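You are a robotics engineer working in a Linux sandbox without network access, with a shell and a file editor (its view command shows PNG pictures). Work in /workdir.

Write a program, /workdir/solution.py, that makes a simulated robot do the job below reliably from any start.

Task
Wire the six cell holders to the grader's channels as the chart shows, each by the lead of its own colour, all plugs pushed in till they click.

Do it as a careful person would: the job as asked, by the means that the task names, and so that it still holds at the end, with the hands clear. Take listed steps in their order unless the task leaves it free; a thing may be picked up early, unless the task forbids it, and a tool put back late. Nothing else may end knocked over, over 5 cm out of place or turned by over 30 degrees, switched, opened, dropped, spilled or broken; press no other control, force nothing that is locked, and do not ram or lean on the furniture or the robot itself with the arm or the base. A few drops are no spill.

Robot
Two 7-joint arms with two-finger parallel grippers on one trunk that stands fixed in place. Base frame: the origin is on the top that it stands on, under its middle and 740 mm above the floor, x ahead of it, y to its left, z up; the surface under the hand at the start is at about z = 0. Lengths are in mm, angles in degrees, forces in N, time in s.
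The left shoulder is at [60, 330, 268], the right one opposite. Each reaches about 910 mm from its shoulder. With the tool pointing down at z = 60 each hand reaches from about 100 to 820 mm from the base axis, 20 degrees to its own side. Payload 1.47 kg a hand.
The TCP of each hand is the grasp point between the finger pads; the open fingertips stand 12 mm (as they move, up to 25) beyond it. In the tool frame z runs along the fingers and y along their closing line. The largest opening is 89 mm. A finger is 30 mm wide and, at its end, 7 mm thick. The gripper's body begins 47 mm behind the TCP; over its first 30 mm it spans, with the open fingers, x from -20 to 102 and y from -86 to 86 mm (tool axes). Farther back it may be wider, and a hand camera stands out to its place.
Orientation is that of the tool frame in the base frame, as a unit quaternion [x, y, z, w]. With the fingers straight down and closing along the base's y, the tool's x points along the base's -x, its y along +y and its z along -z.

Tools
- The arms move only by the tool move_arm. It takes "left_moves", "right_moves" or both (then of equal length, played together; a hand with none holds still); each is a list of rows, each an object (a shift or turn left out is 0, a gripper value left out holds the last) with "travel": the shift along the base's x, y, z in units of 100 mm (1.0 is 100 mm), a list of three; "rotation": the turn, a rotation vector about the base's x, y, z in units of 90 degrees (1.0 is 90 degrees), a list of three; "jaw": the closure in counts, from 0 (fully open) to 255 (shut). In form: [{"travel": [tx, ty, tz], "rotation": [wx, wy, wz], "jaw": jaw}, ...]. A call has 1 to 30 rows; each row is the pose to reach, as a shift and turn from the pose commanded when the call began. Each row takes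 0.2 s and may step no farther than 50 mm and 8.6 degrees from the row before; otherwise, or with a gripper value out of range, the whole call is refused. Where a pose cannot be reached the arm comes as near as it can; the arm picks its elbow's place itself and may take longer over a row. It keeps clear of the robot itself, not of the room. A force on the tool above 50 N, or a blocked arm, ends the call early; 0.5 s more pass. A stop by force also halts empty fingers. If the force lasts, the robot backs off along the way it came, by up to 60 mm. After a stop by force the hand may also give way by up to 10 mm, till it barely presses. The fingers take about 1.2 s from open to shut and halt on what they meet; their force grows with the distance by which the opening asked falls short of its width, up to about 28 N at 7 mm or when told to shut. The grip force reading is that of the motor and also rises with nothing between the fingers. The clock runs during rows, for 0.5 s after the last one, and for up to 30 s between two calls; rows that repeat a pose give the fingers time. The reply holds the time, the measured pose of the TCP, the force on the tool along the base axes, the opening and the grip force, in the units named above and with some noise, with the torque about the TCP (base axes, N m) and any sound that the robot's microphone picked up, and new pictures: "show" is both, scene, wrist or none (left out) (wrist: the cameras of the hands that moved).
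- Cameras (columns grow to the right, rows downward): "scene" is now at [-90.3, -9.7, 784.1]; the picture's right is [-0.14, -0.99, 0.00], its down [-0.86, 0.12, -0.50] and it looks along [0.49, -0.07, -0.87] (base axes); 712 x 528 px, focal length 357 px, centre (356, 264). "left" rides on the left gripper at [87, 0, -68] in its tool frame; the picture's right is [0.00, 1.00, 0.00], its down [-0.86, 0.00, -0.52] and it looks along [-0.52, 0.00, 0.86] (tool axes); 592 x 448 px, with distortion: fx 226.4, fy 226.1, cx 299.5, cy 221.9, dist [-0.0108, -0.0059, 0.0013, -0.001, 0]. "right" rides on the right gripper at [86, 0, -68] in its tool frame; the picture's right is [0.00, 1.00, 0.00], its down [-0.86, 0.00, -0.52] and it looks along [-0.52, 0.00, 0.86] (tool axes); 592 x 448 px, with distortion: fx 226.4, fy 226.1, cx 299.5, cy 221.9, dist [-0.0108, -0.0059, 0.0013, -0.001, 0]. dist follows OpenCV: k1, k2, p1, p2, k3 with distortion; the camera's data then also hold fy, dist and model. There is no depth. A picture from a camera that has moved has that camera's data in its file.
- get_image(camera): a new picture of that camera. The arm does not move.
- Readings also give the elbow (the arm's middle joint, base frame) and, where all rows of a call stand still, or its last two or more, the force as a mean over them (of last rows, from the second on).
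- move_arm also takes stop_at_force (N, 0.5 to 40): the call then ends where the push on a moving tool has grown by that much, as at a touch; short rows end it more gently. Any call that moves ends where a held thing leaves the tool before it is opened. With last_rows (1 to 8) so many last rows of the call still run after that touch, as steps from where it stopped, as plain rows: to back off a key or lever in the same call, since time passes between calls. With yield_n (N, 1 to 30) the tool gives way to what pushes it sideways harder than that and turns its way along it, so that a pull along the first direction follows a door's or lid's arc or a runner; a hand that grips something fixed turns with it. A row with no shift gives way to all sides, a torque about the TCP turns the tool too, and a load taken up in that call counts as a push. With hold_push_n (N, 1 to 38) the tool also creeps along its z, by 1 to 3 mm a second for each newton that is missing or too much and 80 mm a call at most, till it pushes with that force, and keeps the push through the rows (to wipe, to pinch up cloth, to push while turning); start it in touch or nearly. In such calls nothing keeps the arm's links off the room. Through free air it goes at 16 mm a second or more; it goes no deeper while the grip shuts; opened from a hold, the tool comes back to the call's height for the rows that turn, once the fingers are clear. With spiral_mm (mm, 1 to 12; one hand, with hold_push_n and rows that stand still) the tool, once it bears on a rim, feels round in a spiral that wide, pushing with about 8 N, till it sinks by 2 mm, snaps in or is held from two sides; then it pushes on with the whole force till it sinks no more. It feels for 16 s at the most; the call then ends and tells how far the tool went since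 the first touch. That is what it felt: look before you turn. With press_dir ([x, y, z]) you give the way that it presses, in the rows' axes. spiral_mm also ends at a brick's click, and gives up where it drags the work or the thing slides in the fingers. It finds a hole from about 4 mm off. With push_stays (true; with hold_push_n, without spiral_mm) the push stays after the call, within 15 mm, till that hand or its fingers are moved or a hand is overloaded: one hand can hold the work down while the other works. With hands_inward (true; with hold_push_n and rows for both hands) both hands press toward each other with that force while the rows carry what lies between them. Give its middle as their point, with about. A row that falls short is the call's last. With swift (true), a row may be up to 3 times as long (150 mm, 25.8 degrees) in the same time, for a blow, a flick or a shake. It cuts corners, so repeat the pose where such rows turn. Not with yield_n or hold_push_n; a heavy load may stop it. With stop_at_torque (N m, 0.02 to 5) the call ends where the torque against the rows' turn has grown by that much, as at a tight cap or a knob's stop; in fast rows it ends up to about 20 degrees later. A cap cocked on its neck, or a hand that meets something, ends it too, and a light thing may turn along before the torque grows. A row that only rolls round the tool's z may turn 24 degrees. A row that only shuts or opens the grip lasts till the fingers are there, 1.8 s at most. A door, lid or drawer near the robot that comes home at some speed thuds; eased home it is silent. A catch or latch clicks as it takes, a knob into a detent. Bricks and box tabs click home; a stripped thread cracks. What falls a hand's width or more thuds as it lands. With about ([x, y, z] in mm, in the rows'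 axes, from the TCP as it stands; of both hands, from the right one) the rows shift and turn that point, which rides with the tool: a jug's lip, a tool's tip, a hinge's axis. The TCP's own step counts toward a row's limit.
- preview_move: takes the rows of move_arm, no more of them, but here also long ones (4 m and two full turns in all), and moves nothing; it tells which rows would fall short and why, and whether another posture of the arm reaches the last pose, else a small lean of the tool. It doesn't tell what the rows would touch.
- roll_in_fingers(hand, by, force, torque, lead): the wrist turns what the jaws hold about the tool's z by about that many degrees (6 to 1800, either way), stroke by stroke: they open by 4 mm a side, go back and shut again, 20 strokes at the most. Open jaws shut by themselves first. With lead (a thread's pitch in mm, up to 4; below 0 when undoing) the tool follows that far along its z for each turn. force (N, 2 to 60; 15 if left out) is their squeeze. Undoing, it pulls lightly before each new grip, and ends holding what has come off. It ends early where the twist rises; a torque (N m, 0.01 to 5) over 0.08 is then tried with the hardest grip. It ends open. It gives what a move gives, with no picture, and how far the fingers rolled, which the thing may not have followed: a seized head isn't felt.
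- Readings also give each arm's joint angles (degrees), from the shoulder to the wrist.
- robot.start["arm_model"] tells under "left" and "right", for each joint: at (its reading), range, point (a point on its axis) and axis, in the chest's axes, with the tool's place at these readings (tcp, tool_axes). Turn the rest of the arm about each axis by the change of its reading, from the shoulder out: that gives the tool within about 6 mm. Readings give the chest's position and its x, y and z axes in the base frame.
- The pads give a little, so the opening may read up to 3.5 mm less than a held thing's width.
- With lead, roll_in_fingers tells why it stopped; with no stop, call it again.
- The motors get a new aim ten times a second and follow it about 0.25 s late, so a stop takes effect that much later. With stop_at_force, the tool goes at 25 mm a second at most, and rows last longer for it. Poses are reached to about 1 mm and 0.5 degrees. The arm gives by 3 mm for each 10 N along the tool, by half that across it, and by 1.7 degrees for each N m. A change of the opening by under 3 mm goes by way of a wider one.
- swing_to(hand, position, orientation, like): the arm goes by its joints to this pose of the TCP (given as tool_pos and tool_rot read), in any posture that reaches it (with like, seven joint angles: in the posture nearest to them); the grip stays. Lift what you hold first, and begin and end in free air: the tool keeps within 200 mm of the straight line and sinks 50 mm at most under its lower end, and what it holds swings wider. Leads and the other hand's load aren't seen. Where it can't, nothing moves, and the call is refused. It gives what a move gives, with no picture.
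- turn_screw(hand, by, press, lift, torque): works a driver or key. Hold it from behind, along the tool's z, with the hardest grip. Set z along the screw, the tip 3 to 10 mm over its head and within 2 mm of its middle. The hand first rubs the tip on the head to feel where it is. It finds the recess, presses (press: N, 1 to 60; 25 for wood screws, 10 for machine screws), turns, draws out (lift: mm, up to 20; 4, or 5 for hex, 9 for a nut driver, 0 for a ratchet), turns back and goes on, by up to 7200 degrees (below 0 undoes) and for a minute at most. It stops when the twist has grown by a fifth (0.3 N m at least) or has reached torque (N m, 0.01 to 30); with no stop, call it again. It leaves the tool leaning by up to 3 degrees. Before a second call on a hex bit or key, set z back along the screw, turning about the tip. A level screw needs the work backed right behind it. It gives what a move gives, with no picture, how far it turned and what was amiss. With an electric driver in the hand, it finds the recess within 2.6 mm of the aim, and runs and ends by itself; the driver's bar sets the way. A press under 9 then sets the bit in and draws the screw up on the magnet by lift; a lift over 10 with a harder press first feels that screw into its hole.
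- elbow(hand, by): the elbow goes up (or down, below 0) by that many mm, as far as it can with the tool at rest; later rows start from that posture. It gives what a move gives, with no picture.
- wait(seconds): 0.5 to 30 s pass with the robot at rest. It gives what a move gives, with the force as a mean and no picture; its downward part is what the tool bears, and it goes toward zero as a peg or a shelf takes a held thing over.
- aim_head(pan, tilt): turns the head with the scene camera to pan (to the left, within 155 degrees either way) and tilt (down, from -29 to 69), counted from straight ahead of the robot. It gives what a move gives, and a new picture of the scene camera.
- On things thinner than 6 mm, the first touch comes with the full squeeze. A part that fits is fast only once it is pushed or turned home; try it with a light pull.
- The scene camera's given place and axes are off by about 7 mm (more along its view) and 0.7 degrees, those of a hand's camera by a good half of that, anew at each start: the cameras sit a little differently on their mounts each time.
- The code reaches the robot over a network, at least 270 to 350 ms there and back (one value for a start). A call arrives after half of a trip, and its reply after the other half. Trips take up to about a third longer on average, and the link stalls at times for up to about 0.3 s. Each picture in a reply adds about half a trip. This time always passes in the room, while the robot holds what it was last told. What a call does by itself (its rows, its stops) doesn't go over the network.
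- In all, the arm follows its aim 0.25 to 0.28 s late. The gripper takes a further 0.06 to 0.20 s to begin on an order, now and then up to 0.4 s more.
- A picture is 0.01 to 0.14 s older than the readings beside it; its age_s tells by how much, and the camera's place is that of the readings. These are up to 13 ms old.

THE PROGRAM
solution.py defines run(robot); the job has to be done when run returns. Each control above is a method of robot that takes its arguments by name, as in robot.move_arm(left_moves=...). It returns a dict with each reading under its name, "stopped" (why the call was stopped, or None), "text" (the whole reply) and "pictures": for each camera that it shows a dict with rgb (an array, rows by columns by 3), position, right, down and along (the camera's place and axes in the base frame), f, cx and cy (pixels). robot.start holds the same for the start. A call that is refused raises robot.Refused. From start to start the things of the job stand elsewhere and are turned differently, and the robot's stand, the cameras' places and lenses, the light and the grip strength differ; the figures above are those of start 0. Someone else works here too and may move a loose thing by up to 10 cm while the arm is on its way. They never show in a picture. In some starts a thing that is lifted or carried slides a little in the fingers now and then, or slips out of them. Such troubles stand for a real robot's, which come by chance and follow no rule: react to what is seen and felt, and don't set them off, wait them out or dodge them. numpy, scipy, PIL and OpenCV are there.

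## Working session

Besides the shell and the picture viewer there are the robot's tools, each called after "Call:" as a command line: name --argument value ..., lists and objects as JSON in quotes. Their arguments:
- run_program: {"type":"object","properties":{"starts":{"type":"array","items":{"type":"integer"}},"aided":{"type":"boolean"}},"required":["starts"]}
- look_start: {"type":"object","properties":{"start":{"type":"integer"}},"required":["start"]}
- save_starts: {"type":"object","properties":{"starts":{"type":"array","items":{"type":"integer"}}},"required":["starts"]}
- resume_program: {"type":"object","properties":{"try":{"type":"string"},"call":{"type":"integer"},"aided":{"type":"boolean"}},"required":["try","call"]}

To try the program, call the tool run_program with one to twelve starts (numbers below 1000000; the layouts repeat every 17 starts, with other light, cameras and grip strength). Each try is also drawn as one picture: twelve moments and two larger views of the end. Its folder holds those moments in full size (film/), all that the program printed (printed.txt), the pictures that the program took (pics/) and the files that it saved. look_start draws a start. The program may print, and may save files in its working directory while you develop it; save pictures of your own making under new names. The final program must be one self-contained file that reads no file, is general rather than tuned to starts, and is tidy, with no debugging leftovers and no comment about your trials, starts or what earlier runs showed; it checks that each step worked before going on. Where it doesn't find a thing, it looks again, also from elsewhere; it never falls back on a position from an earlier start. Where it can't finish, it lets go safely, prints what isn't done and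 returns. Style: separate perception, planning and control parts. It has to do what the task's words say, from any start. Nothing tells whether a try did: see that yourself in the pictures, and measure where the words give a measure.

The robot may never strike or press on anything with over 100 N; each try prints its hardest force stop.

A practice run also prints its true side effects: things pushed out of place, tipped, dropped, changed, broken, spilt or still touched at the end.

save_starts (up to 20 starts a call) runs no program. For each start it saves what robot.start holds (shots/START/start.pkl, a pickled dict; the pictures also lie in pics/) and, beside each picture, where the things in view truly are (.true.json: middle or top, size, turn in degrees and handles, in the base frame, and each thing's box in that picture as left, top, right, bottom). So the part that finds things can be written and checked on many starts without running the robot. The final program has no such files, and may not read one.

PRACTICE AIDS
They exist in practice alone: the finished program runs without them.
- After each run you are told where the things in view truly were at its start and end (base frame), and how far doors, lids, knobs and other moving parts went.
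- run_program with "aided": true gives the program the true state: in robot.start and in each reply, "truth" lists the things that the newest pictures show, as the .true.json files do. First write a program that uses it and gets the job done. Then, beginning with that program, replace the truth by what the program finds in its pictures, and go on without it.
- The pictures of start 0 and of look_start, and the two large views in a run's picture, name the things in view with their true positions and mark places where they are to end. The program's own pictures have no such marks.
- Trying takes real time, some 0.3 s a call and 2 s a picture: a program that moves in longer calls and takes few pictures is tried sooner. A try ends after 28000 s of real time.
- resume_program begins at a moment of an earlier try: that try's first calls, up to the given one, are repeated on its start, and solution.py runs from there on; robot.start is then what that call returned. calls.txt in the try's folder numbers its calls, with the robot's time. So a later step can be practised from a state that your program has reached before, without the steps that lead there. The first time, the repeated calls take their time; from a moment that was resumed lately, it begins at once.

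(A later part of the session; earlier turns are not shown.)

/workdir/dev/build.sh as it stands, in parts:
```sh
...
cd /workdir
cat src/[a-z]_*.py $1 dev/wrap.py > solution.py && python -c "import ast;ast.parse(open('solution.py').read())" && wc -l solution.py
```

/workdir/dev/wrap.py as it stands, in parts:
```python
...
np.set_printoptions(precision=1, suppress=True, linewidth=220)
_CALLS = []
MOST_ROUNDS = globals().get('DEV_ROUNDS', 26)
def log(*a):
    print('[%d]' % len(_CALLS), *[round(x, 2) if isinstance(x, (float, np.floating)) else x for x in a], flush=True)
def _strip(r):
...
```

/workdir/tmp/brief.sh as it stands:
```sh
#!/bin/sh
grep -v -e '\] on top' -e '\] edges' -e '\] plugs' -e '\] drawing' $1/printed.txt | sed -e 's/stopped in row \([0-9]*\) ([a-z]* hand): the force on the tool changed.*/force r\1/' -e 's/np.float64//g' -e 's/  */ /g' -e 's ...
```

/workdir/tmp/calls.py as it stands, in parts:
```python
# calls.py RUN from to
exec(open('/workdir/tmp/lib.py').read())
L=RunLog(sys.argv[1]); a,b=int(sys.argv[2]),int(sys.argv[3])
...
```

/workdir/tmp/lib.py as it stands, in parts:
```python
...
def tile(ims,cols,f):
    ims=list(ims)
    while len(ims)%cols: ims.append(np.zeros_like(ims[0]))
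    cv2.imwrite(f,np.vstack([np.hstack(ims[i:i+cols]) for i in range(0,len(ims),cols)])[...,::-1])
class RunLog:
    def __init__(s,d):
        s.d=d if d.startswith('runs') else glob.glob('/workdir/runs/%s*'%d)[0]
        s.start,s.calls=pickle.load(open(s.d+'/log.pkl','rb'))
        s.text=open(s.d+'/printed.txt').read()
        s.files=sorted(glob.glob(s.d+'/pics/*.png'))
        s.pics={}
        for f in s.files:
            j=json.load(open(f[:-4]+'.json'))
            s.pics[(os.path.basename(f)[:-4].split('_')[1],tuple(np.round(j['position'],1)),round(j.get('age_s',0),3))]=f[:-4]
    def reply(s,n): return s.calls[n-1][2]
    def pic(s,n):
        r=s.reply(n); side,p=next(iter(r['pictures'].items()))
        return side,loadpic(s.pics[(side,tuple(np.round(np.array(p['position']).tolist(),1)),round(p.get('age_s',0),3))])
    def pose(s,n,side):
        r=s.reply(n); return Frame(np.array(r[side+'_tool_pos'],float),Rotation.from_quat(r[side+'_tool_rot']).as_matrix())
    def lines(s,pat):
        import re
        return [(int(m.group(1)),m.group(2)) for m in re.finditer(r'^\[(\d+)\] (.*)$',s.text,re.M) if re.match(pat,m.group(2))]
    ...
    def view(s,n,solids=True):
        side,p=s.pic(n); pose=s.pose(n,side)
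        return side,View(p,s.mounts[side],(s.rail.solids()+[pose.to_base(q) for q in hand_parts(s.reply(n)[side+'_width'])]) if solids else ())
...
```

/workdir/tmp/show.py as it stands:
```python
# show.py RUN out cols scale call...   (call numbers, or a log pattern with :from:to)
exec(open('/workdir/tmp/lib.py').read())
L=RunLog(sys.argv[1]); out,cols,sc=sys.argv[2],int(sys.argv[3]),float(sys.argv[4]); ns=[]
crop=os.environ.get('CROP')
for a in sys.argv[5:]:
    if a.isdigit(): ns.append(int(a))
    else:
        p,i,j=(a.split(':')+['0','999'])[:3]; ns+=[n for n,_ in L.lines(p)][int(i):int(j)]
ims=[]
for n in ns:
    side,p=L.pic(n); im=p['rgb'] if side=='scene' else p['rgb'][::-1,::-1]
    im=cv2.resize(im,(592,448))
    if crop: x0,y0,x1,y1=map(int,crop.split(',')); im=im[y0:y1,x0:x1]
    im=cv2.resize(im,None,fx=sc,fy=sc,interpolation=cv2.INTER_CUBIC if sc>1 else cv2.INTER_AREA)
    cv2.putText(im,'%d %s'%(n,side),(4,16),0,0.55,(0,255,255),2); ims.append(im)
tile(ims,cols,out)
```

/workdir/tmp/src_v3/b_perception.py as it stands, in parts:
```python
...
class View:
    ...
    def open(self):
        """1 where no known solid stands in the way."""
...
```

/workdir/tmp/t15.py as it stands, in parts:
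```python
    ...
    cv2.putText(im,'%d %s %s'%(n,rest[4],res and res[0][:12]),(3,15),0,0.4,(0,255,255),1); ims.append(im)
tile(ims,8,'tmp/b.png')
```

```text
truly, at the start (base frame, mm): red lead middle [401.0, 100.0, 3.0]; red plug middle [352.0, -37.0, 7.0], turned 68.0 degrees; red plug middle [389.0, -50.0, 7.0], turned 68.0 degrees; white lead middle [302.0, -301.0, 3.0]; white plug middle [284.0, -152.0, 7.0], turned 164.0 degrees; white plug middle [324.0, -154.0, 7.0], turned -71.0 degrees; blue lead middle [299.0, 105.0, 3.0]; blue plug middle [254.0, -38.0, 7.0], turned 73.0 degrees; blue plug middle [293.0, -44.0, 7.0], turned 88.0 degrees; yellow lead middle [348.0, -267.0, 4.0]; yellow plug middle [355.0, -120.0, 7.0], turned 146.0 degrees; yellow plug middle [394.0, -123.0, 7.0], turned 151.0 degrees; green lead middle [357.0, 276.0, 3.0]; green plug middle [301.0, 145.0, 7.0], turned -96.0 degrees; green plug middle [350.0, 118.0, 7.0], turned -52.0 degrees; purple lead middle [263.0, -346.0, 4.0]
truly, at the end (base frame, mm): red lead middle [307.0, 133.0, 18.0]; red plug middle [431.0, 9.0, 36.0], turned 43.0 degrees; red plug middle [430.0, 263.0, 36.0], turned -164.0 degrees; white lead middle [302.0, -301.0, 3.0]; white plug middle [284.0, -152.0, 7.0], turned -157.0 degrees; white plug middle [324.0, -153.0, 7.0], turned 54.0 degrees; blue lead middle [322.0, 35.0, 37.0]; blue plug middle [431.0, -77.0, 36.0], turned 89.0 degrees; blue plug middle [431.0, 125.0, 37.0], turned -153.0 degrees; yellow lead middle [329.0, -135.0, 19.0]; yellow plug middle [430.0, -34.0, 36.0], turned 146.0 degrees; yellow plug middle [430.0, -235.0, 37.0], turned -166.0 degrees; green lead middle [319.0, -223.0, 33.0]; green plug middle [430.0, -304.0,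 37.0], turned -176.0 degrees; green plug middle [430.0, -120.0, 36.0], turned -45.0 degrees; purple lead middle [294.0, -268.0, 26.0]
 plugs [('purple', 241.0, -580.0, -96)]
[307] on top purple [0. 0. 0. 0. 0.]
[307] task Pick purple [ 240.9 -580.1    6.2] -96.0 right [-276.   -0.    0.] 11 True cost -455.72
[309] on top purple [0. 0. 0. 0. 0.]
[309] close look [ 240.6 -580.3    6.2] -96.0 0.94 0.6 beside False covered False
[313] gripped 12.8 [-1.2  0.1  0.8] [ 6.4 -1.2 20.4]
[320] edges [41. 11. 31. 58.]
[320] held 12.8 (np.float64(-1.25), np.float64(0.0)) [ 6.4 -0.  20.4]
[324] pushed [-2.3 -0.5  0. ] ['snap'] 12.8
[328] plugs []
[330] plugs []
[332] plugs []
[333] straighten [  22.9    1.1   30.1  111.5    5.4   71.7 -128.7] [  80.5  -30.   -25.   130.   -10.    80.  -124.4]
[334] straightened [  23.     1.2   30.2  111.4    5.4   71.7 -128.6]
[334] plugs []
[336] gap 0 1.0 0.0 0.87 0.81 22.7
[336] gap 1 0.0 -4.0 0.09 0.0 2.37
[336] gap 2 0.25 -0.5 1.0 0.92 22.43
[336] gap 3 -3.0 -0.5 0.01 0.04 2.61
[338] gap 4 2.0 1.0 1.0 0.95 21.96
[338] gap 5 0.25 0.0 1.0 1.0 25.12
[338] gap 6 0.0 -0.5 1.0 1.0 20.73
[338] gap 7 -0.25 -1.0 1.0 1.0 18.42
[341] gap 8 0.75 1.0 1.0 0.96 18.8
[341] gap 9 0.5 1.0 1.0 0.98 24.77
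[341] gap 10 0.75 0.0 1.0 1.0 17.59
[341] gap 11 0.75 0.5 1.0 1.0 19.19
[349] pressed 4 2.0 12.9 [1.2 0.  0.8] []
[350] SETBACK a plug is missing
[352] plugs []
[353] plugs []
[355] plugs []
[356] plugs []
[358] gap 0 0.5 -0.5 0.84 0.85 22.44
[358] gap 1 -0.75 4.0 0.1 0.0 2.73
[358] gap 2 0.0 0.0 1.0 0.93 22.05
[358] gap 3 5.75 3.5 0.0 0.0 2.68
[360] gap 4 0.5 0.5 0.99 0.93 22.01
[360] gap 5 0.25 0.0 1.0 0.97 25.04
[360] gap 6 0.25 0.0 1.0 0.99 21.3
[360] gap 7 0.0 -1.0 1.0 0.98 19.0
[363] gap 8 1.0 0.5 1.0 0.95 18.44
[363] gap 9 0.75 0.5 1.0 0.98 24.1
[363] gap 10 1.0 0.0 1.0 1.0 17.36
[363] gap 11 1.0 0.0 1.0 1.0 18.81
[363] SETBACK a plug is missing
[366] plugs []
[368] plugs [('yellow', 306.0, -128.0, 15)]
[370] plugs []
[371] plugs []
[373] gap 0 0.5 0.0 0.85 0.82 22.87
[373] gap 1 -3.0 -4.0 0.15 0.0 2.69
[373] gap 2 0.0 -0.5 1.0 0.91 22.1
[373] gap 3 -2.5 -4.0 0.01 0.09 2.59
[375] gap 4 0.75 0.5 1.0 0.93 23.04
[375] gap 5 0.75 0.0 1.0 0.98 26.5
[375] gap 6 0.5 0.5 1.0 0.99 21.17
[375] gap 7 0.5 -1.0 1.0 0.97 19.15
[378] gap 8 0.5 0.5 1.0 0.97 19.37
[378] gap 9 0.5 0.5 1.0 0.99 25.19
[378] gap 10 0.75 0.0 1.0 1.0 18.03
[378] gap 11 0.75 0.5 1.0 1.0 19.52
[378] SETBACK a plug is missing
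Not done: the white plug of its holder, the white plug of channel 1 (too many attempts were needed).
[380] END [0, 2, 4, 5, 6, 7, 8, 9, 10, 11] failed 4
real 2820 cpu 54 calls 380 clock 1442.3

start 9: the program ran to its end; ended at 1141 s after 330 calls; force stops 1, the hardest at 50 N; side effects: none; picture: runs/016_start9/film.png
truly, at the start (base frame, mm): red lead middle [390.0, 146.0, 3.0]; red plug middle [363.0, 4.0, 7.0], turned 90.0 degrees; red plug middle [402.0, -5.0, 7.0], turned 85.0 degrees; white lead middle [340.0, -179.0, 3.0]; white plug middle [245.0, -64.0, 7.0], turned 149.0 degrees; white plug middle [279.0, -43.0, 7.0], turned 77.0 degrees; blue lead middle [271.0, 146.0, 3.0]; blue plug middle [173.0, 32.0, 7.0], turned 122.0 degrees; blue plug middle [207.0, 10.0, 7.0], turned 133.0 degrees; yellow lead middle [401.0, -236.0, 4.0]; yellow plug middle [373.0, -98.0, 7.0], turned 109.0 degrees; yellow plug middle [410.0, -84.0, 7.0], turned 84.0 degrees; green lead middle [295.0, 240.0, 4.0]; green plug middle [287.0, 89.0, 7.0], turned -85.0 degrees; green plug middle [329.0, 95.0, 7.0], turned 122.0 degrees; purple lead middle [266.0, -349.0, 3.0]
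truly, at the end (base frame, mm): red lead middle [312.0, 131.0, 13.0]; red plug middle [431.0, 10.0, 36.0], turned -109.0 degrees; red plug middle [431.0, 263.0, 36.0], turned 8.0 degrees; white lead middle [340.0, -179.0, 3.0]; white plug middle [245.0, -64.0, 7.0], turned 130.0 degrees; white plug middle [279.0, -43.0, 7.0], turned -151.0 degrees; blue lead middle [295.0, 30.0, 15.0]; blue plug middle [430.0, -76.0, 36.0], turned 92.0 degrees; blue plug middle [430.0, 125.0, 37.0], turned 18.0 degrees; yellow lead middle [306.0, -96.0, 12.0]; yellow plug middle [430.0, -34.0, 37.0], turned 158.0 degrees; yellow plug middle [431.0, -235.0, 36.0], turned 102.0 degrees; green lead middle [375.0, 25.0, 31.0]; green plug middle [297.0, 15.0, 7.0], turned -88.0 degrees; green plug middle [431.0, -120.0, 37.0], turned -90.0 degrees; purple lead middle [331.0, -304.0, 22.0]
hite', 278.0, -42.0, 123), ('white', 244.0, -64.0, 123), ('green', 232.0, 240.0, 129), ('blue', 266.0, 332.0, 42)]
[284] on top green [0.  0.  4.3 4.  0. ]
[284] on top green [0. 0. 0. 4. 0.]
[284] on top blue [0. 0. 0. 0. 0.]
[284] on top white [0. 0. 0. 0. 0.]
[284] on top white [0.  0.  4.7 1.  0. ]
[284] task Pick blue [266.  331.9   6.6] 42.0 right [42. -0.  0.] 2 True cost -461.06
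[286] on top blue [0. 0. 0. 0. 0.]
[286] close look [267.1 330.8   6.6] 45.0 0.91 0.38 beside False covered False
[291] gripped 13.2 [-1.7  0.2 -0.2] [-7.  -0.5 19.3]
[295] edges [27. 79. 54. 47. 94.]
[295] held 13.2 (np.float64(-0.25), np.float64(6.0)) [-7.  -0.  19.3]
[300] pushed [ 0.9  0.1 -0.5] ['snap'] 12.7
[303] straighten [  28.8    8.5   29.4  103.6    2.1   72.7 -122.5] [  84.   -30.   -25.   130.   -10.    80.  -120.9]
[304] straightened [  56.7    7.8   -0.5  103.     6.4   73.4 -125.8]
[304] plugs [('green', 292.0, 19.0, -114), ('green', 233.0, 246.0, 129), ('white', 244.0, -64.0, 123), ('white', 278.0, -43.0, 123)]
[304] on top green [0.  0.  4.3 5.  0. ]
[304] on top green [0. 0. 0. 0. 0.]
[304] on top white [0.  0.  3.7 1.  0. ]
[304] on top white [0. 0. 8. 0. 0.]
[304] task Pick green [233.4 245.6   6.6] 129.0 right [-231.   -0.    0.] 7 True cost 332.74
[306] on top green [0. 0. 0. 0. 0.]
[306] close look [234.4 245.7   6.6] 129.0 0.97 0.58 beside False covered False
[309] on top green [0. 0. 0. 0. 0.]
[309] close look [233.7 247.1   6.6] 129.0 0.97 0.66 beside False covered False
[313] gripped 13.2 [-0.6  0.5  0.8] [ 5.7  0.  20.2]
[316] edges [ 3. 27. 39. 69.]
[316] held 13.2 (np.float64(-0.25), np.float64(0.0)) [ 5.7  0.  20.2]
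[320] pushed [ 1.2 -0.1  0.8] ['snap'] 12.9
[324] plugs [('green', 296.0, 15.0, -90), ('white', 278.0, -43.0, 123), ('white', 244.0, -64.0, 123)]
[324] on top green [0. 0. 0. 4. 0.]
[324] on top white [0. 0. 8. 0. 0.]
[324] on top white [0.  0.  4.7 2.  0. ]
[324] task Draw green [303.2  89.8   1.9] -112.01 left [248.  -0.   0.] 76.0 None cost -250.62
[327] cable again [(np.float64(1.17), array([-20. ,   2.3])), (np.float64(0.92), array([-10. ,   0.7])), (np.float64(0.4), array([0., 0.])), (np.float64(0.7), array([10., -0.])), (np.float64(1.11), array([20. ,  2.3]))]
[327] SETBACK the cable does not lie free there
Not done: the white plug of its holder, the white plug of channel 1, the green plug of its holder (too many attempts were needed).
[330] END [0, 2, 4, 5, 6, 7, 8, 9, 11] failed 3
real 2300 cpu 53 calls 330 clock 1140.3

start 10: the program ran to its end; ended at 839 s after 251 calls; force stops 0; side effects: none; picture: runs/016_start10/film.png
truly, at the start (base frame, mm): red lead middle [372.0, 156.0, 3.0]; red plug middle [335.0, 10.0, 7.0], turned 88.0 degrees; red plug middle [375.0, 6.0, 7.0], turned 69.0 degrees; white lead middle [162.0, -125.0, 3.0]; white plug middle [237.0, 5.0, 7.0], turned 74.0 degrees; white plug middle [268.0, -20.0, 7.0], turned 20.0 degrees; blue lead middle [195.0, 272.0, 3.0]; blue plug middle [190.0, 122.0, 7.0], turned 97.0 degrees; blue plug middle [230.0, 126.0, 7.0], turned 64.0 degrees; yellow lead middle [390.0, -248.0, 3.0]; yellow plug middle [369.0, -103.0, 7.0], turned 107.0 degrees; yellow plug middle [409.0, -97.0, 7.0], turned 74.0 degrees; green lead middle [331.0, 230.0, 3.0]; green plug middle [275.0, 91.0, 7.0], turned 86.0 degrees; green plug middle [314.0, 81.0, 7.0], turned 59.0 degrees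; purple lead middle [242.0, -286.0, 3.0]
truly, at the end (base frame, mm): red lead middle [273.0, 130.0, 27.0]; red plug middle [431.0, 59.0, 36.0], turned -55.0 degrees; red plug middle [249.0, 350.0, 7.0], turned 178.0 degrees; white lead middle [140.0, 63.0, 8.0]; white plug middle [154.0, -100.0, 7.0], turned 34.0 degrees; white plug middle [272.0, -23.0, 7.0], turned 43.0 degrees; blue lead middle [195.0, 272.0, 3.0]; blue plug middle [190.0, 122.0, 7.0], turned 97.0 degrees; blue plug middle [230.0, 126.0, 7.0], turned 64.0 degrees; yellow lead middle [339.0, -135.0, 18.0]; yellow plug middle [430.0, 16.0, 37.0], turned -179.0 degrees; yellow plug middle [431.0, -185.0, 36.0], turned -90.0 degrees; green lead middle [331.0, 230.0, 3.0]; green plug middle [275.0, 91.0, 7.0], turned 86.0 degrees; green plug middle [314.0, 81.0, 7.0], turned 59.0 degrees; purple lead middle [243.0, -287.0, 3.0]
] on top red [7. 7. 0. 0. 0.]
[203] on top yellow [0. 0. 0. 0. 0.]
[203] on top green [0.  0.  5.3 6.  0. ]
[203] on top green [0. 0. 6. 4. 0.]
[203] on top blue [0. 0. 0. 0. 0.]
[203] on top blue [0. 0. 0. 0. 0.]
[203] on top purple [0. 0. 0. 0. 0.]
[203] on top purple [0. 0. 0. 0. 0.]
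[203] on top white [0. 0. 0. 0. 0.]
[203] task Pick yellow [156.2 -36.8   6.6] 135.0 right [-45.  -0.   0.] 9 True cost -489.69
[204] on top yellow [0. 0. 0. 0. 0.]
[204] close look [157.5 -37.6   6.6] 135.0 0.95 0.63 beside False covered False
[209] gripped 13.1 [-0.4 -0.1 -0.1] [ 6.4  0.  19.7]
[215] edges [42. 64. 99. 53.]
[215] held 13.1 (np.float64(-0.75), np.float64(-1.0)) [ 6.4  0.  19.7]
[219] pushed [1.3 0.2 0.7] ['thud', 'thud', 'thud', 'snap'] 13.1
[223] plugs [('white', 270.0, -23.0, -48), ('white', 152.0, -100.0, -57), ('green', 273.0, 91.0, -105), ('purple', 227.0, -139.0, 84), ('green', 312.0, 81.0, -105), ('purple', 261.0, -138.0, 90), ('blue', 188.0, 122.0, -87), ('red', 334.0, 10.0, -93), ('blue', 228.0, 125.0, -84), ('red', 372.0, 6.0, -99)]
[223] on top red [0. 0. 0. 0. 0.]
[223] on top red [6.3 0.3 2.7 0.  0. ]
[223] on top green [0. 0. 0. 0. 0.]
[223] on top green [0. 0. 0. 0. 0.]
[223] on top blue [0. 0. 0. 0. 0.]
[223] on top blue [0. 0. 0. 0. 0.]
[223] on top purple [0. 0. 0. 0. 0.]
[223] on top purple [0. 0. 0. 0. 0.]
[223] on top white [0. 0. 0. 0. 0.]
[223] on top white [0. 0. 0. 0. 0.]
[223] task Pick red [333.8  10.3   6.6] -93.0 left [267.  -0.   0.] 4 True cost 143.33
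[226] on top red [0. 0. 0. 0. 0.]
[226] close look [335.   11.5   6.6] -96.0 0.96 0.58 beside False covered False
[229] on top red [0. 0. 0. 0. 0.]
[229] close look [334.9  10.    6.6] -96.0 0.95 0.7 beside False covered False
[234] gripped 13.2 [ 2.   0.2 -0.5] [ 7.1  2.  18.6]
[237] aloft [336.   18.6 614.1] [ 82.2 -13.1 -14.7] [ -4.4  -8.5  42.5  61.4   9.4 105.3 -53.3]
[238] landing [283.6 306.6   6.6] 108.02 [260 108] 195.82
[241] laid 1.66
[243] edges [27. 50. 52. 98.]
[243] held 12.8 (np.float64(1.75), np.float64(-1.0)) [ 7.1  0.  18.6]
[248] pushed [ 2.6 -0.5  2.7] ['thud', 'thud', 'thud', 'snap'] 12.8
Not done: the red plug of its holder, the white plug of its holder, the blue plug of its holder, the white plug of channel 1, the blue plug of channel 4, the green plug of channel 5, the purple plug of channel 6, the green plug of its holder, the purple plug of its holder (too many attempts were needed).
[251] END [4, 5, 9] failed 10
real 1606 cpu 71 calls 251 clock 839.2

start 11: the program ran to its end; ended at 1163 s after 325 calls; force stops 0; side effects: none; picture: runs/016_start11/film.png
truly, at the start (base frame, mm): red lead middle [318.0, 42.0, 3.0]; red plug middle [372.0, -98.0, 7.0], turned 125.0 degrees; red plug middle [407.0, -78.0, 7.0], turned -15.0 degrees; white lead middle [300.0, -273.0, 3.0]; white plug middle [272.0, -124.0, 7.0], turned 107.0 degrees; white plug middle [312.0, -127.0, 7.0], turned 84.0 degrees; blue lead middle [182.0, 161.0, 3.0]; blue plug middle [170.0, 12.0, 7.0], turned 87.0 degrees; blue plug middle [210.0, 14.0, 7.0], turned 87.0 degrees; yellow lead middle [395.0, -368.0, 3.0]; yellow plug middle [352.0, -225.0, 7.0], turned 98.0 degrees; yellow plug middle [391.0, -219.0, 7.0], turned 54.0 degrees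; green lead middle [256.0, 207.0, 3.0]; green plug middle [295.0, 62.0, 7.0], turned -67.0 degrees; green plug middle [332.0, 78.0, 7.0], turned 117.0 degrees; purple lead middle [210.0, -371.0, 3.0]
truly, at the end (base frame, mm): red lead middle [321.0, 97.0, 27.0]; red plug middle [430.0, -40.0, 36.0], turned 110.0 degrees; red plug middle [430.0, 213.0, 36.0], turned 27.0 degrees; white lead middle [306.0, 70.0, 15.0]; white plug middle [431.0, 3.0, 36.0], turned 123.0 degrees; white plug middle [430.0, 144.0, 37.0], turned -141.0 degrees; blue lead middle [323.0, -19.0, 21.0]; blue plug middle [430.0, 75.0, 37.0], turned 176.0 degrees; blue plug middle [431.0, -126.0, 36.0], turned 100.0 degrees; yellow lead middle [294.0, -201.0, 14.0]; yellow plug middle [430.0, -84.0, 36.0], turned -125.0 degrees; yellow plug middle [431.0, -285.0, 36.0], turned 102.0 degrees; green lead middle [305.0, -245.0, 24.0]; green plug middle [431.0, -354.0, 36.0], turned -80.0 degrees; green plug middle [430.0, -170.0, 36.0], turned 137.0 degrees; purple lead middle [210.0, -372.0, 3.0]
 0. 0.]
[274] task Draw blue [180.2 123.4   1.5] 97.0 left [97. -0.  0.] 92.0 None cost -139.81
[277] straighten [  24.   -37.6   10.8  140.5    6.8   76.7 -129.2] [  63.1  -30.   -25.   130.   -10.    80.  -122.1]
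[278] straightened [  60.2  -39.   -17.   140.6  -10.8   77.3 -110.9]
[279] cable again [(np.float64(0.0), array([-20.,  -0.])), (np.float64(0.0), array([-10.,   0.])), (np.float64(0.0), array([-0. , -0.8])), (np.float64(0.0), array([10. , -0.8])), (np.float64(0.0), array([20.,  0.]))]
[282] STOPPED stopped in row 4 (left hand): the force on the tool changed by as much as was asked; the commanded pose now lies on the row's line, as far along as the tool got
[283] cable gripped 3.0 [-0.9 -0.8  0.8] [0.2, 0.0, 0.5] goal [175.9 116.2  24.3] [234.5 174.8   6.2]
[290] straighten [119.6 -89.  -48.7 134.8 -50.1 117.8 -93.8] [  49.4  -30.   -25.   130.   -10.    80.  -155.7]
[291] straightened [  48.   -36.1  -20.7  141.4   -8.8   78.9 -146.6]
[291] plugs [('blue', 237.0, 188.0, 51)]
[291] on top blue [0. 0. 0. 0. 0.]
[291] task Pick blue [236.8 188.4   6.2] 51.0 left [51. -0.  0.] 2 True cost -643.7
[292] on top blue [0. 0. 0. 0. 0.]
[292] close look [236.9 188.3   6.2] 51.0 0.99 0.56 beside False covered False
[296] gripped 12.9 [-0.7 -0.   0.7] [-7.1 -0.3 20.2]
[303] edges [ 0. 71. 47. 61. 77.]
[303] held 12.9 (np.float64(-0.5), np.float64(0.0)) [-7.1 -0.  20.2]
[308] pushed [0.2 0.1 0.4] ['snap'] 12.9
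[311] plugs []
[312] plugs []
[314] plugs [('purple', 224.0, -225.0, 72)]
[314] on top purple [11.  9.  0.  0.  6.]
[314] task Draw purple [ 201.9 -305.8    1.5] 81.17 left [81.2 -0.   0. ] 84.0 None cost 687.97
[316] cable again [(np.float64(0.0), array([-20. ,  -1.5])), (np.float64(0.0), array([-10. ,  -0.7])), (np.float64(0.0), array([-0. , -0.8])), (np.float64(0.0), array([10. , -0.7])), (np.float64(0.0), array([20. , -0.8]))]
[319] SETBACK the grasp is out of reach
[321] straighten [  4.3  37.6  74.8  90.3 -29.6  81.6 -98.6] [  86.6  -30.   -25.   130.   -10.    80.  -118.3]
[322] straightened [  57.2   16.5    2.3   91.7    5.7   75.5 -122.3]
[322] plugs [('purple', 224.0, -224.0, 72)]
[322] on top purple [9.7 8.7 0.  0.  6. ]
[322] task Pick purple [ 223.9 -224.5    6.2] 72.0 left [72. -0.  0.] 8 True cost 555.51
[323] SETBACK the plug is no longer there
Not done: the purple plug of channel 6, the purple plug of its holder (too many attempts were needed).
[325] END [0, 1, 2, 3, 4, 5, 6, 7, 9, 10] failed 7
real 2312 cpu 48 calls 325 clock 1162.5
```

```bash
cd /workdir && for s in 0 8; do echo "=== $s"; W=130 tmp/brief.sh runs/016_start$s | grep -e task -e SETBACK -e aloft -e landing -e VARIANT -e HEARD | sed 's/\[ */[/g'; done; CROP=20,100,590,430 python tmp/show.py runs/016_start0 tmp/a.png 4 0.8 plugs
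```

```text
=== 0
[0] VARIANT 0 132.9
[19] task Pick yellow [375.5 -139.5 6.9] 90.0 left [90. -0. 0.] 5 True cost 58.09
[28] aloft [374.8 -145.1 610.8] [76.7 -34.4 -30.8] [38. -3.8 17.1 77.7 2.3 61.1 -38.3]
[29] landing [273.4 396.7 7. ] 102.04 [440 102] 425.2
[44] task Draw yellow [260.2 300.5 2.2] 92.38 right [-87.6 -0. 0. ] 60.0 None cost -659.81
[58] task Pick yellow [355.5 379.4 6.9] 81.0 left [81. -0. 0.] 9 True cost -869.18
[76] task Pick white [302.6 -218.6 6.9] 81.0 right [-279. -0. 0.] 3 True cost 222.36
[88] aloft [301.9 -224.7 609.3] [-98.7 0.3 0. ] [-5.6 -12.9 19.2 58.6 5.4 133.5 -64.3]
[89] landing [274.1 -378.1 6.9] -101.96 [440 258] 65.2
[100] task Pick green [310.8 39.9 6.9] -75.0 right [-75. -0. 0.] 7 True cost 268.71
[109] aloft [310.1 48.9 609.5] [-70.8 -19.3 23.4] [21.7 -13.7 25.7 75.8 10. 86.6 -54.7]
[110] landing [306.9 154.2 7. ] 102.04 [280 102] 194.87
[123] task Pick green [277.3 199.8 6.9] 93.0 right [-87. -0. 0.] 10 True cost -514.49
[124] SETBACK a cable lies on the plug
[127] task Draw green [279.4 127.1 2.2] 92.17 left [92.2 -0. 0. ] 76.0 None cost -360.02
[140] task Pick green [318.9 187.1 6.9] 45.0 right [-135. -0. 0.] 10 True cost -812.68
[160] task Pick blue [150.1 50.7 6.9] -129.0 left [231. -0. 0.] 6 True cost 347.12
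[173] aloft [290.4 56.8 608.8] [53.8 -2.4 -9.6] [3.7 -8.3 36.3 57.7 7.6 119. -81.6]
[174] landing [364.9 363.3 7. ] 90.04 [440 90] 4.48
[188] task Pick purple [265.9 -58.9 6.9] 129.0 right [-231. -0. 0.] 8 True cost 358.68
[191] SETBACK a cable lies on the plug
[194] task Draw red [342.9 43.6 2.2] -103.67 left [256.3 -0. 0. ] 92.0 None cost 375.89
[209] task Pick red [274.7 88.4 6.9] 141.0 left [141. -0. 0.] 4 True cost -53.07
[219] aloft [290.9 85.8 610.2] [141.2 -9.9 1.5] [39.5 -10.3 5. 61.6 1.6 118.7 6.5]
[220] landing [364.9 449.3 6.9] 90.04 [440 90] 18.61
[234] task Draw red [355.3 284.1 2.2] 75.04 left [75. -0. 0.] 92.0 None cost -699.28
[246] task Draw red [382.6 245.1 2.2] 120.04 left [120. -0. 0.] 124.0 None cost -819.64
[247] SETBACK the cable does not lie free there
[249] task Draw red [366.6 271.6 2.2] 117.38 left [117.4 -0. 0. ] 92.0 None cost -715.52
[263] task Pick red [308.3 180.5 6.9] -114.0 left [66. -0. 0.] 0 True cost -776.43
[280] task Pick blue [239.3 25.7 6.9] 54.0 left [54. -0. 0.] 6 True cost 426.66
[285] SETBACK the fingers did not close on the plug alone
[287] HEARD thud
[287] task Pick white [157.4 -25.6 6.9] 36.0 left [36. -0. 0.] 3 True cost 437.33
[288] SETBACK a cable lies on the plug
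=== 8
[0] VARIANT 2 109.0
[19] task Pick red [352.6 -35.6 6.2] -108.0 left [252. -0. 0.] 4 True cost 111.61
[32] aloft [353.6 -31.3 608.7] [65.6 -14.4 -27. ] [-66.1 16.7 135.4 74. -20.2 87.8 -48.1]
[33] landing [365.7 389.8 6.3] 89.99 [380 90] 88.08
[49] task Draw red [262.1 199.6 1.5] 38.99 left [39. -0. 0.] 220.0 None cost -651.59
[58] SETBACK the lead is caught
[63] task Pick red [306.1 316.2 6.2] 105.0 left [285. -0. 0.] 0 True cost -770.83
[84] task Pick yellow [355.4 -119.9 6.2] 81.0 left [81. -0. 7.] 5 True cost 122.9
[92] aloft [357.3 -126. 610.7] [76.9 -29.8 -27.8] [41. -4.3 14.8 74.6 1.4 69.8 -39.6]
[93] landing [274.1 397.3 6.4] 101.99 [440 102] 425.2
[107] task Draw yellow [257. 269.1 1.5] 85.82 left [85.8 -0. 0. ] 92.0 None cost -685.32
[121] task Pick yellow [155.4 189.5 6.2] -171.0 right [9. -0. 0.] 9 True cost -441.01
[141] task Pick green [350.4 118.6 6.2] -105.0 left [255. -0. 0.] 7 True cost 190.51
[155] aloft [351.1 124.9 611.3] [74.7 -3.5 -9. ] [2. -6.4 27. 56.1 4.9 119.8 -73.1]
[156] landing [274.1 311.5 6.4] 101.99 [440 102] 66.48
[171] task Pick green [233.7 304. 6.2] 84.0 right [-96. -0. 0.] 10 True cost -384.33
[193] task Pick blue [255. -36.2 6.2] -102.0 right [-102. -0. 0.] 6 True cost 304.19
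[202] aloft [289.9 -30.5 609.1] [-101.2 -13.4 6.6] [58.8 -8.7 -4.9 63.1 -1.2 110.8 -24.7]
[203] landing [251.6 -501.1 6.4] -105.01 [440 255] 106.14
[218] task Pick blue [258.3 -486.9 6.2] -99.0 right [-99. -0. 0.] 2 True cost -495.48
[238] SETBACK the lead is caught
[241] task Draw blue [256.9 -398. 1.5] -80.83 right [-80.8 -0. 0. ] 92.0 None cost -276.68
[242] SETBACK there is no room to draw the lead out
[244] task Draw blue [247.3 -342.7 1.5] -80.17 left [99.8 -0. 0. ] 148.0 None cost -395.75
[253] SETBACK the lead is caught
[260] task Pick blue [258.6 -484.4 6.2] -90.0 right [-90. -0. 0.] 2 True cost -381.07
[281] task Pick purple [238.6 -198.8 6.2] 105.0 right [-255. -0. 7.] 8 True cost 463.61
[293] aloft [290.8 -205.5 610.3] [-75.2 0.1 -0.2] [16.9 -11.8 7.7 58.2 2. 133.8 -79. ]
[294] landing [274. -592.1 6.3] -102.01 [440 258] 2.8
[307] task Pick purple [240.9 -580.1 6.2] -96.0 right [-276. -0. 0.] 11 True cost -455.72
[350] SETBACK a plug is missing
[363] SETBACK a plug is missing
[378] SETBACK a plug is missingTraceback (most recent call last):
  File "/workdir/tmp/show.py", line 11, in <module>
    side,p=L.pic(n); im=p['rgb'] if side=='scene' else p['rgb'][::-1,::-1]
           ~~~~~^^^
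  File "<string>", line 36, in pic
StopIteration
```

View /workdir/tmp/a.png

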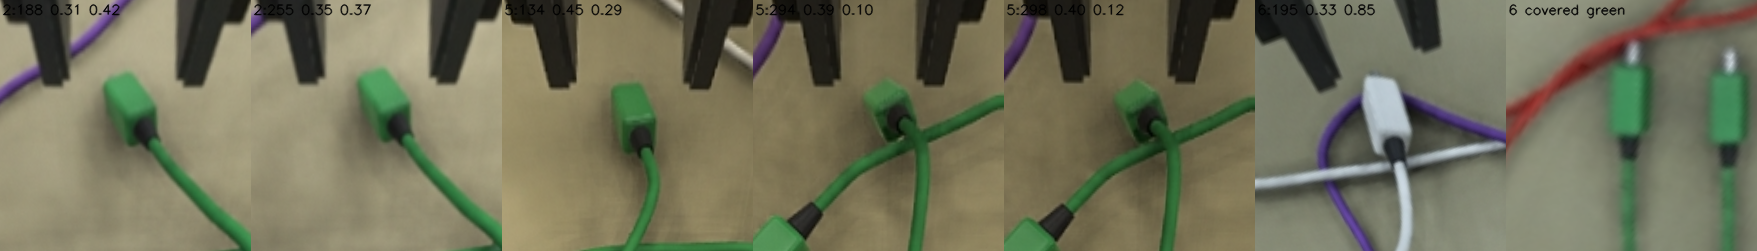

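```bash
cd /workdir && python - <<'E'
import re
s=open('tmp/lib.py').read()
s=s.replace("s.text=open(s.d+'/printed.txt').read()","s.text=open(s.d+('/log.txt' if os.path.exists(s.d+'/log.txt') else '/printed.txt')).read()")
s=s.replace("""    def pic(s,n):
        r=s.reply(n);""","""    def back(s,n):
        while not s.reply(n).get('pictures'): n-=1
        return n
    def pic(s,n):
        r=s.reply(s.back(n));""")
s=s.replace("side,p=s.pic(n); pose=s.pose(n,side)","n=s.back(n); side,p=s.pic(n); pose=s.pose(n,side)")
open('tmp/lib.py','w').write(s)
s=open('dev/wrap.py').read()
s=s.replace("for x in a], flush=True)","for x in a], flush=True, file=_LOG)").replace("_CALLS = []","_CALLS = []\n_LOG = open('log.txt', 'w')")
open('dev/wrap.py','w').write(s)
s=open('tmp/brief.sh').read()
s=s.replace("#!/bin/sh\n","#!/bin/sh\nF=$1/log.txt; [ -f $F ] || F=$1/printed.txt\n").replace("$1/printed.txt | sed","$F | sed")
open('tmp/brief.sh','w').write(s)
E
CROP=20,100,590,430 python tmp/show.py runs/016_start0 tmp/a.png 4 0.8 plugs
```

```text
(no output)
```

View /workdir/tmp/a.png

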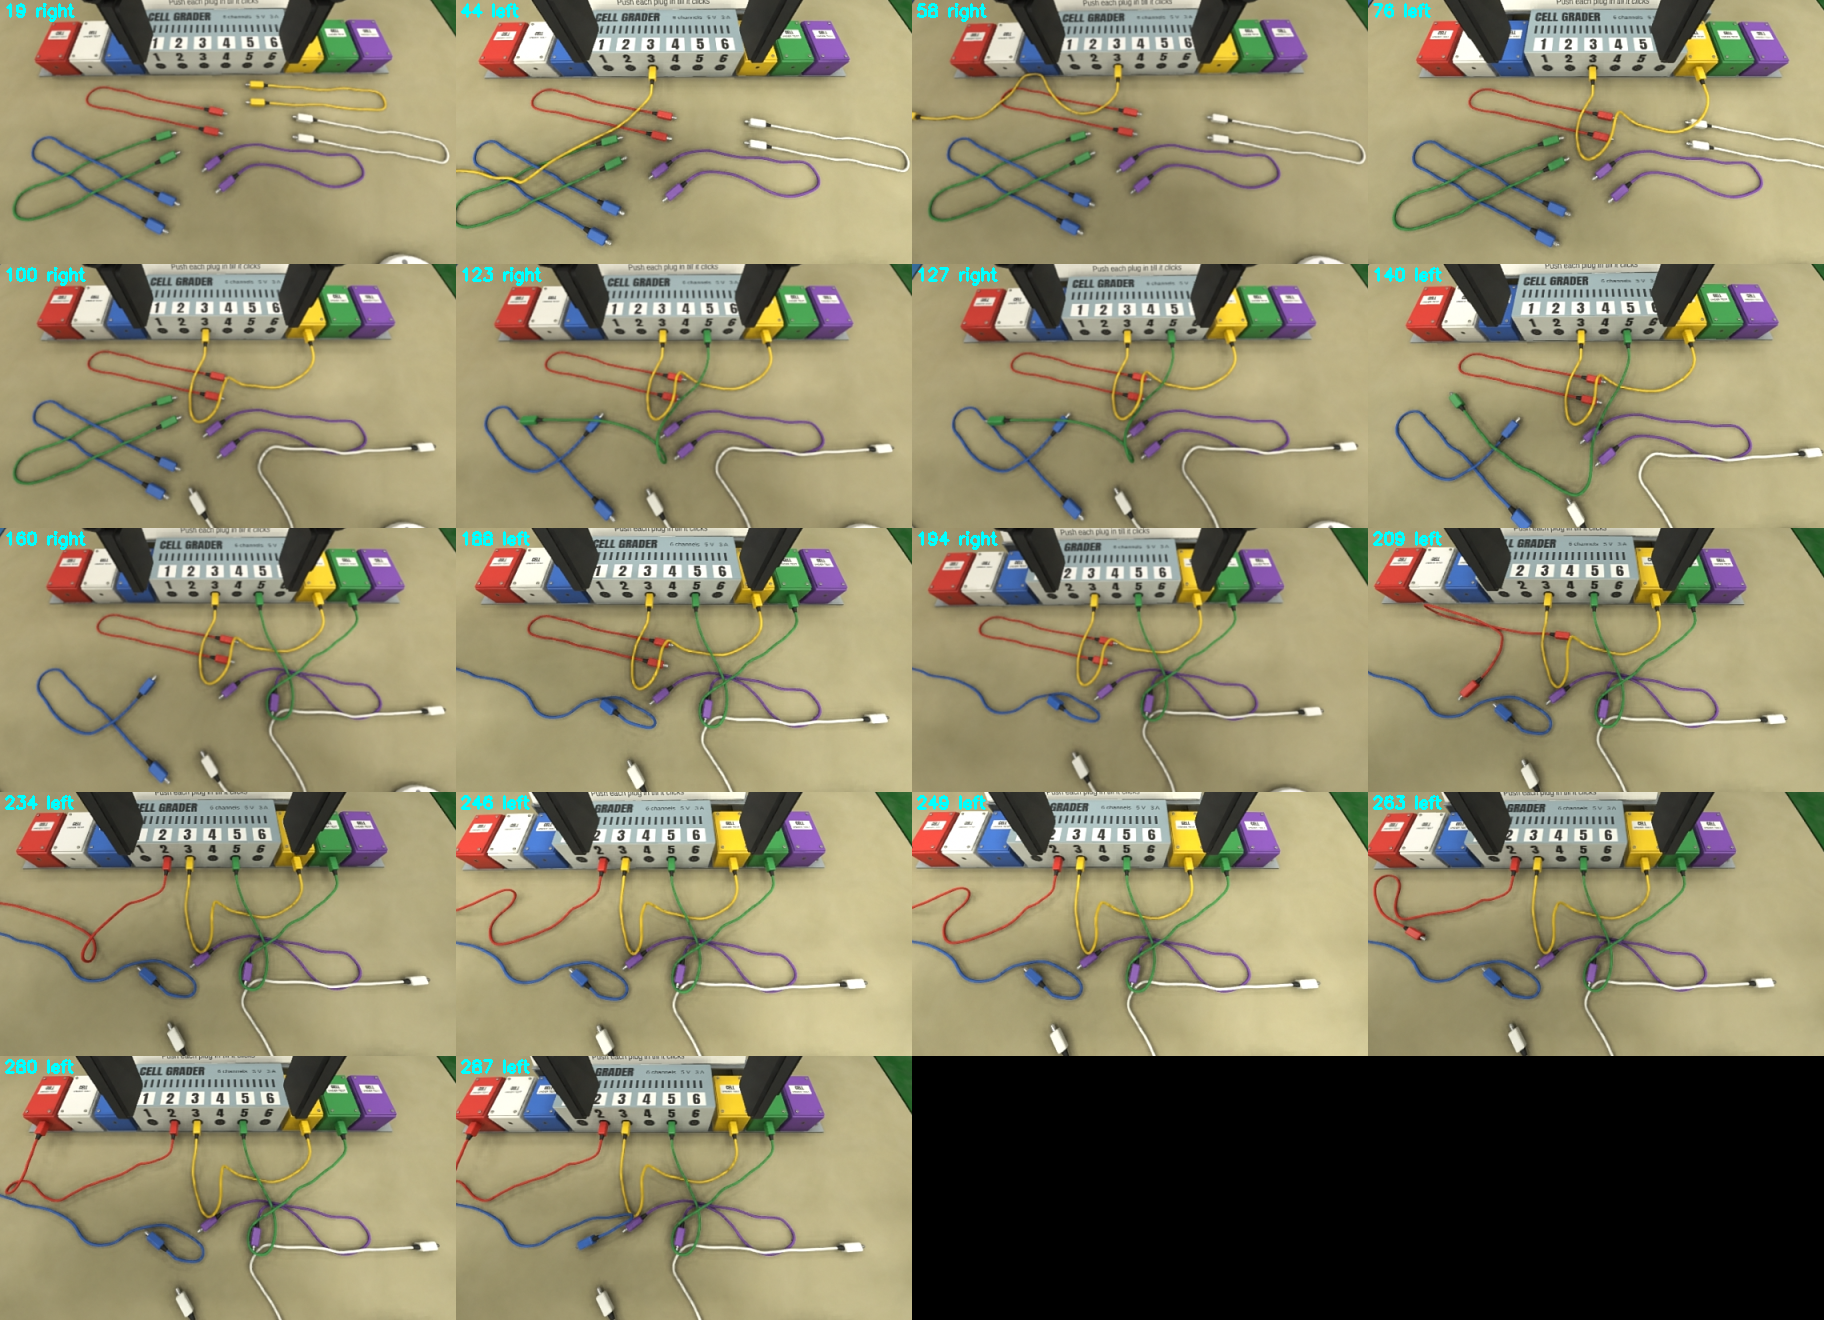

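```bash
cd /workdir && cat runs/016_start*/printed.txt | grep -o -e 'SETBACK.*' -e 'sits badly' -e 'task [A-Za-z]*' | sort | uniq -c | sort -rn; python - <<'E'
import re,glob
for d in sorted(glob.glob('runs/016_start*'),key=lambda s:int(s.split('start')[1])):
    out=[];hi=False
    for l in open(d+'/printed.txt'):
        if 'task Pick' in l: hi=False; c=l.split()[3][0]
        if 'aloft' in l: hi=True
        m=re.search(r'held \S+ \(np.float64\((\S+)\), np.float64\((\S+)\)\)',l)
        if m: out.append('%s%s:%d'%(c,'^' if hi else '',float(m.group(2))))
        if 'held' in l and 'None' in l: out.append(c+':None')
    print(d[-7:],' '.join(out))
E
```

```text
    131 task Pick
     82 task Draw
     20 SETBACK the lead is caught
     13 SETBACK a cable lies on the plug
     11 SETBACK something is under the fingers
      9 SETBACK the cable does not lie free there
      8 SETBACK the left arm cannot get there
      8 SETBACK the fingers did not close on the plug alone
      7 SETBACK there is no room to draw the lead out
      6 SETBACK the plug is no longer there
      4 sits badly
      3 SETBACK the right arm cannot get there
      3 SETBACK a plug is missing
      1 SETBACK the grasp is out of reach
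_start0 y^:1 y:2 w:None g^:-2 g:-5 b^:43 r^:-3 r:14
_start1 y^:0 y:5 r^:1 r:-1 g^:1 g:1 w^:-5 w:-1
_start2 r^:0 r:8 y^:-1 y:1 p^:-2
_start3 r^:-2 r:19 y^:1 y:0 g^:-5 g:-3 p^:1 p:-1 b^:0
_start4 y:None w:None r^:2 g^:2 g:22 w^:2 r:3
_start5 r^:-10 y^:-1 y:0 r^:2 r:4 w^:2 w:1
_start6 y^:-6 r^:1 r:-1 w^:2 w:3 b^:41
_start7 y^:2 y:0 g^:-3 g:7 w^:0 r^:-1 r:2 b^:0 b:-1
_start8 r^:0 r:2 y^:1 y:0 g^:0 g:-3 b^:2 b:2 b:2 p^:-1 p:0
_start9 y^:0 y:1 p^:1 p:4 r^:-1 r:-2 b^:40 b^:2 b:6 g:0
start10 y^:-1 y:-1 r^:-1
start11 r^:0 r:0 y^:2 y:-5 w^:-6 w:5 g^:1 g:-4 b^:-5 b:0
```

```bash
cd /workdir && python - <<'E'
exec(open('/workdir/tmp/lib.py').read())
ims=[]
for s in (0,1,3,8):
    L=RunLog('runs/016_start%d'%s)
    for n,_ in L.lines('aloft')[:3]:
        side,p=L.pic(n+1); im=p['rgb'][0:470,80:640].copy(); cv2.putText(im,'%d:%d'%(s,n),(4,16),0,0.55,(0,255,255),2); ims.append(cv2.resize(im,None,fx=.8,fy=.8,interpolation=cv2.INTER_AREA))
tile(ims,4,'tmp/b.png')
E
```

```text
(no output)
```

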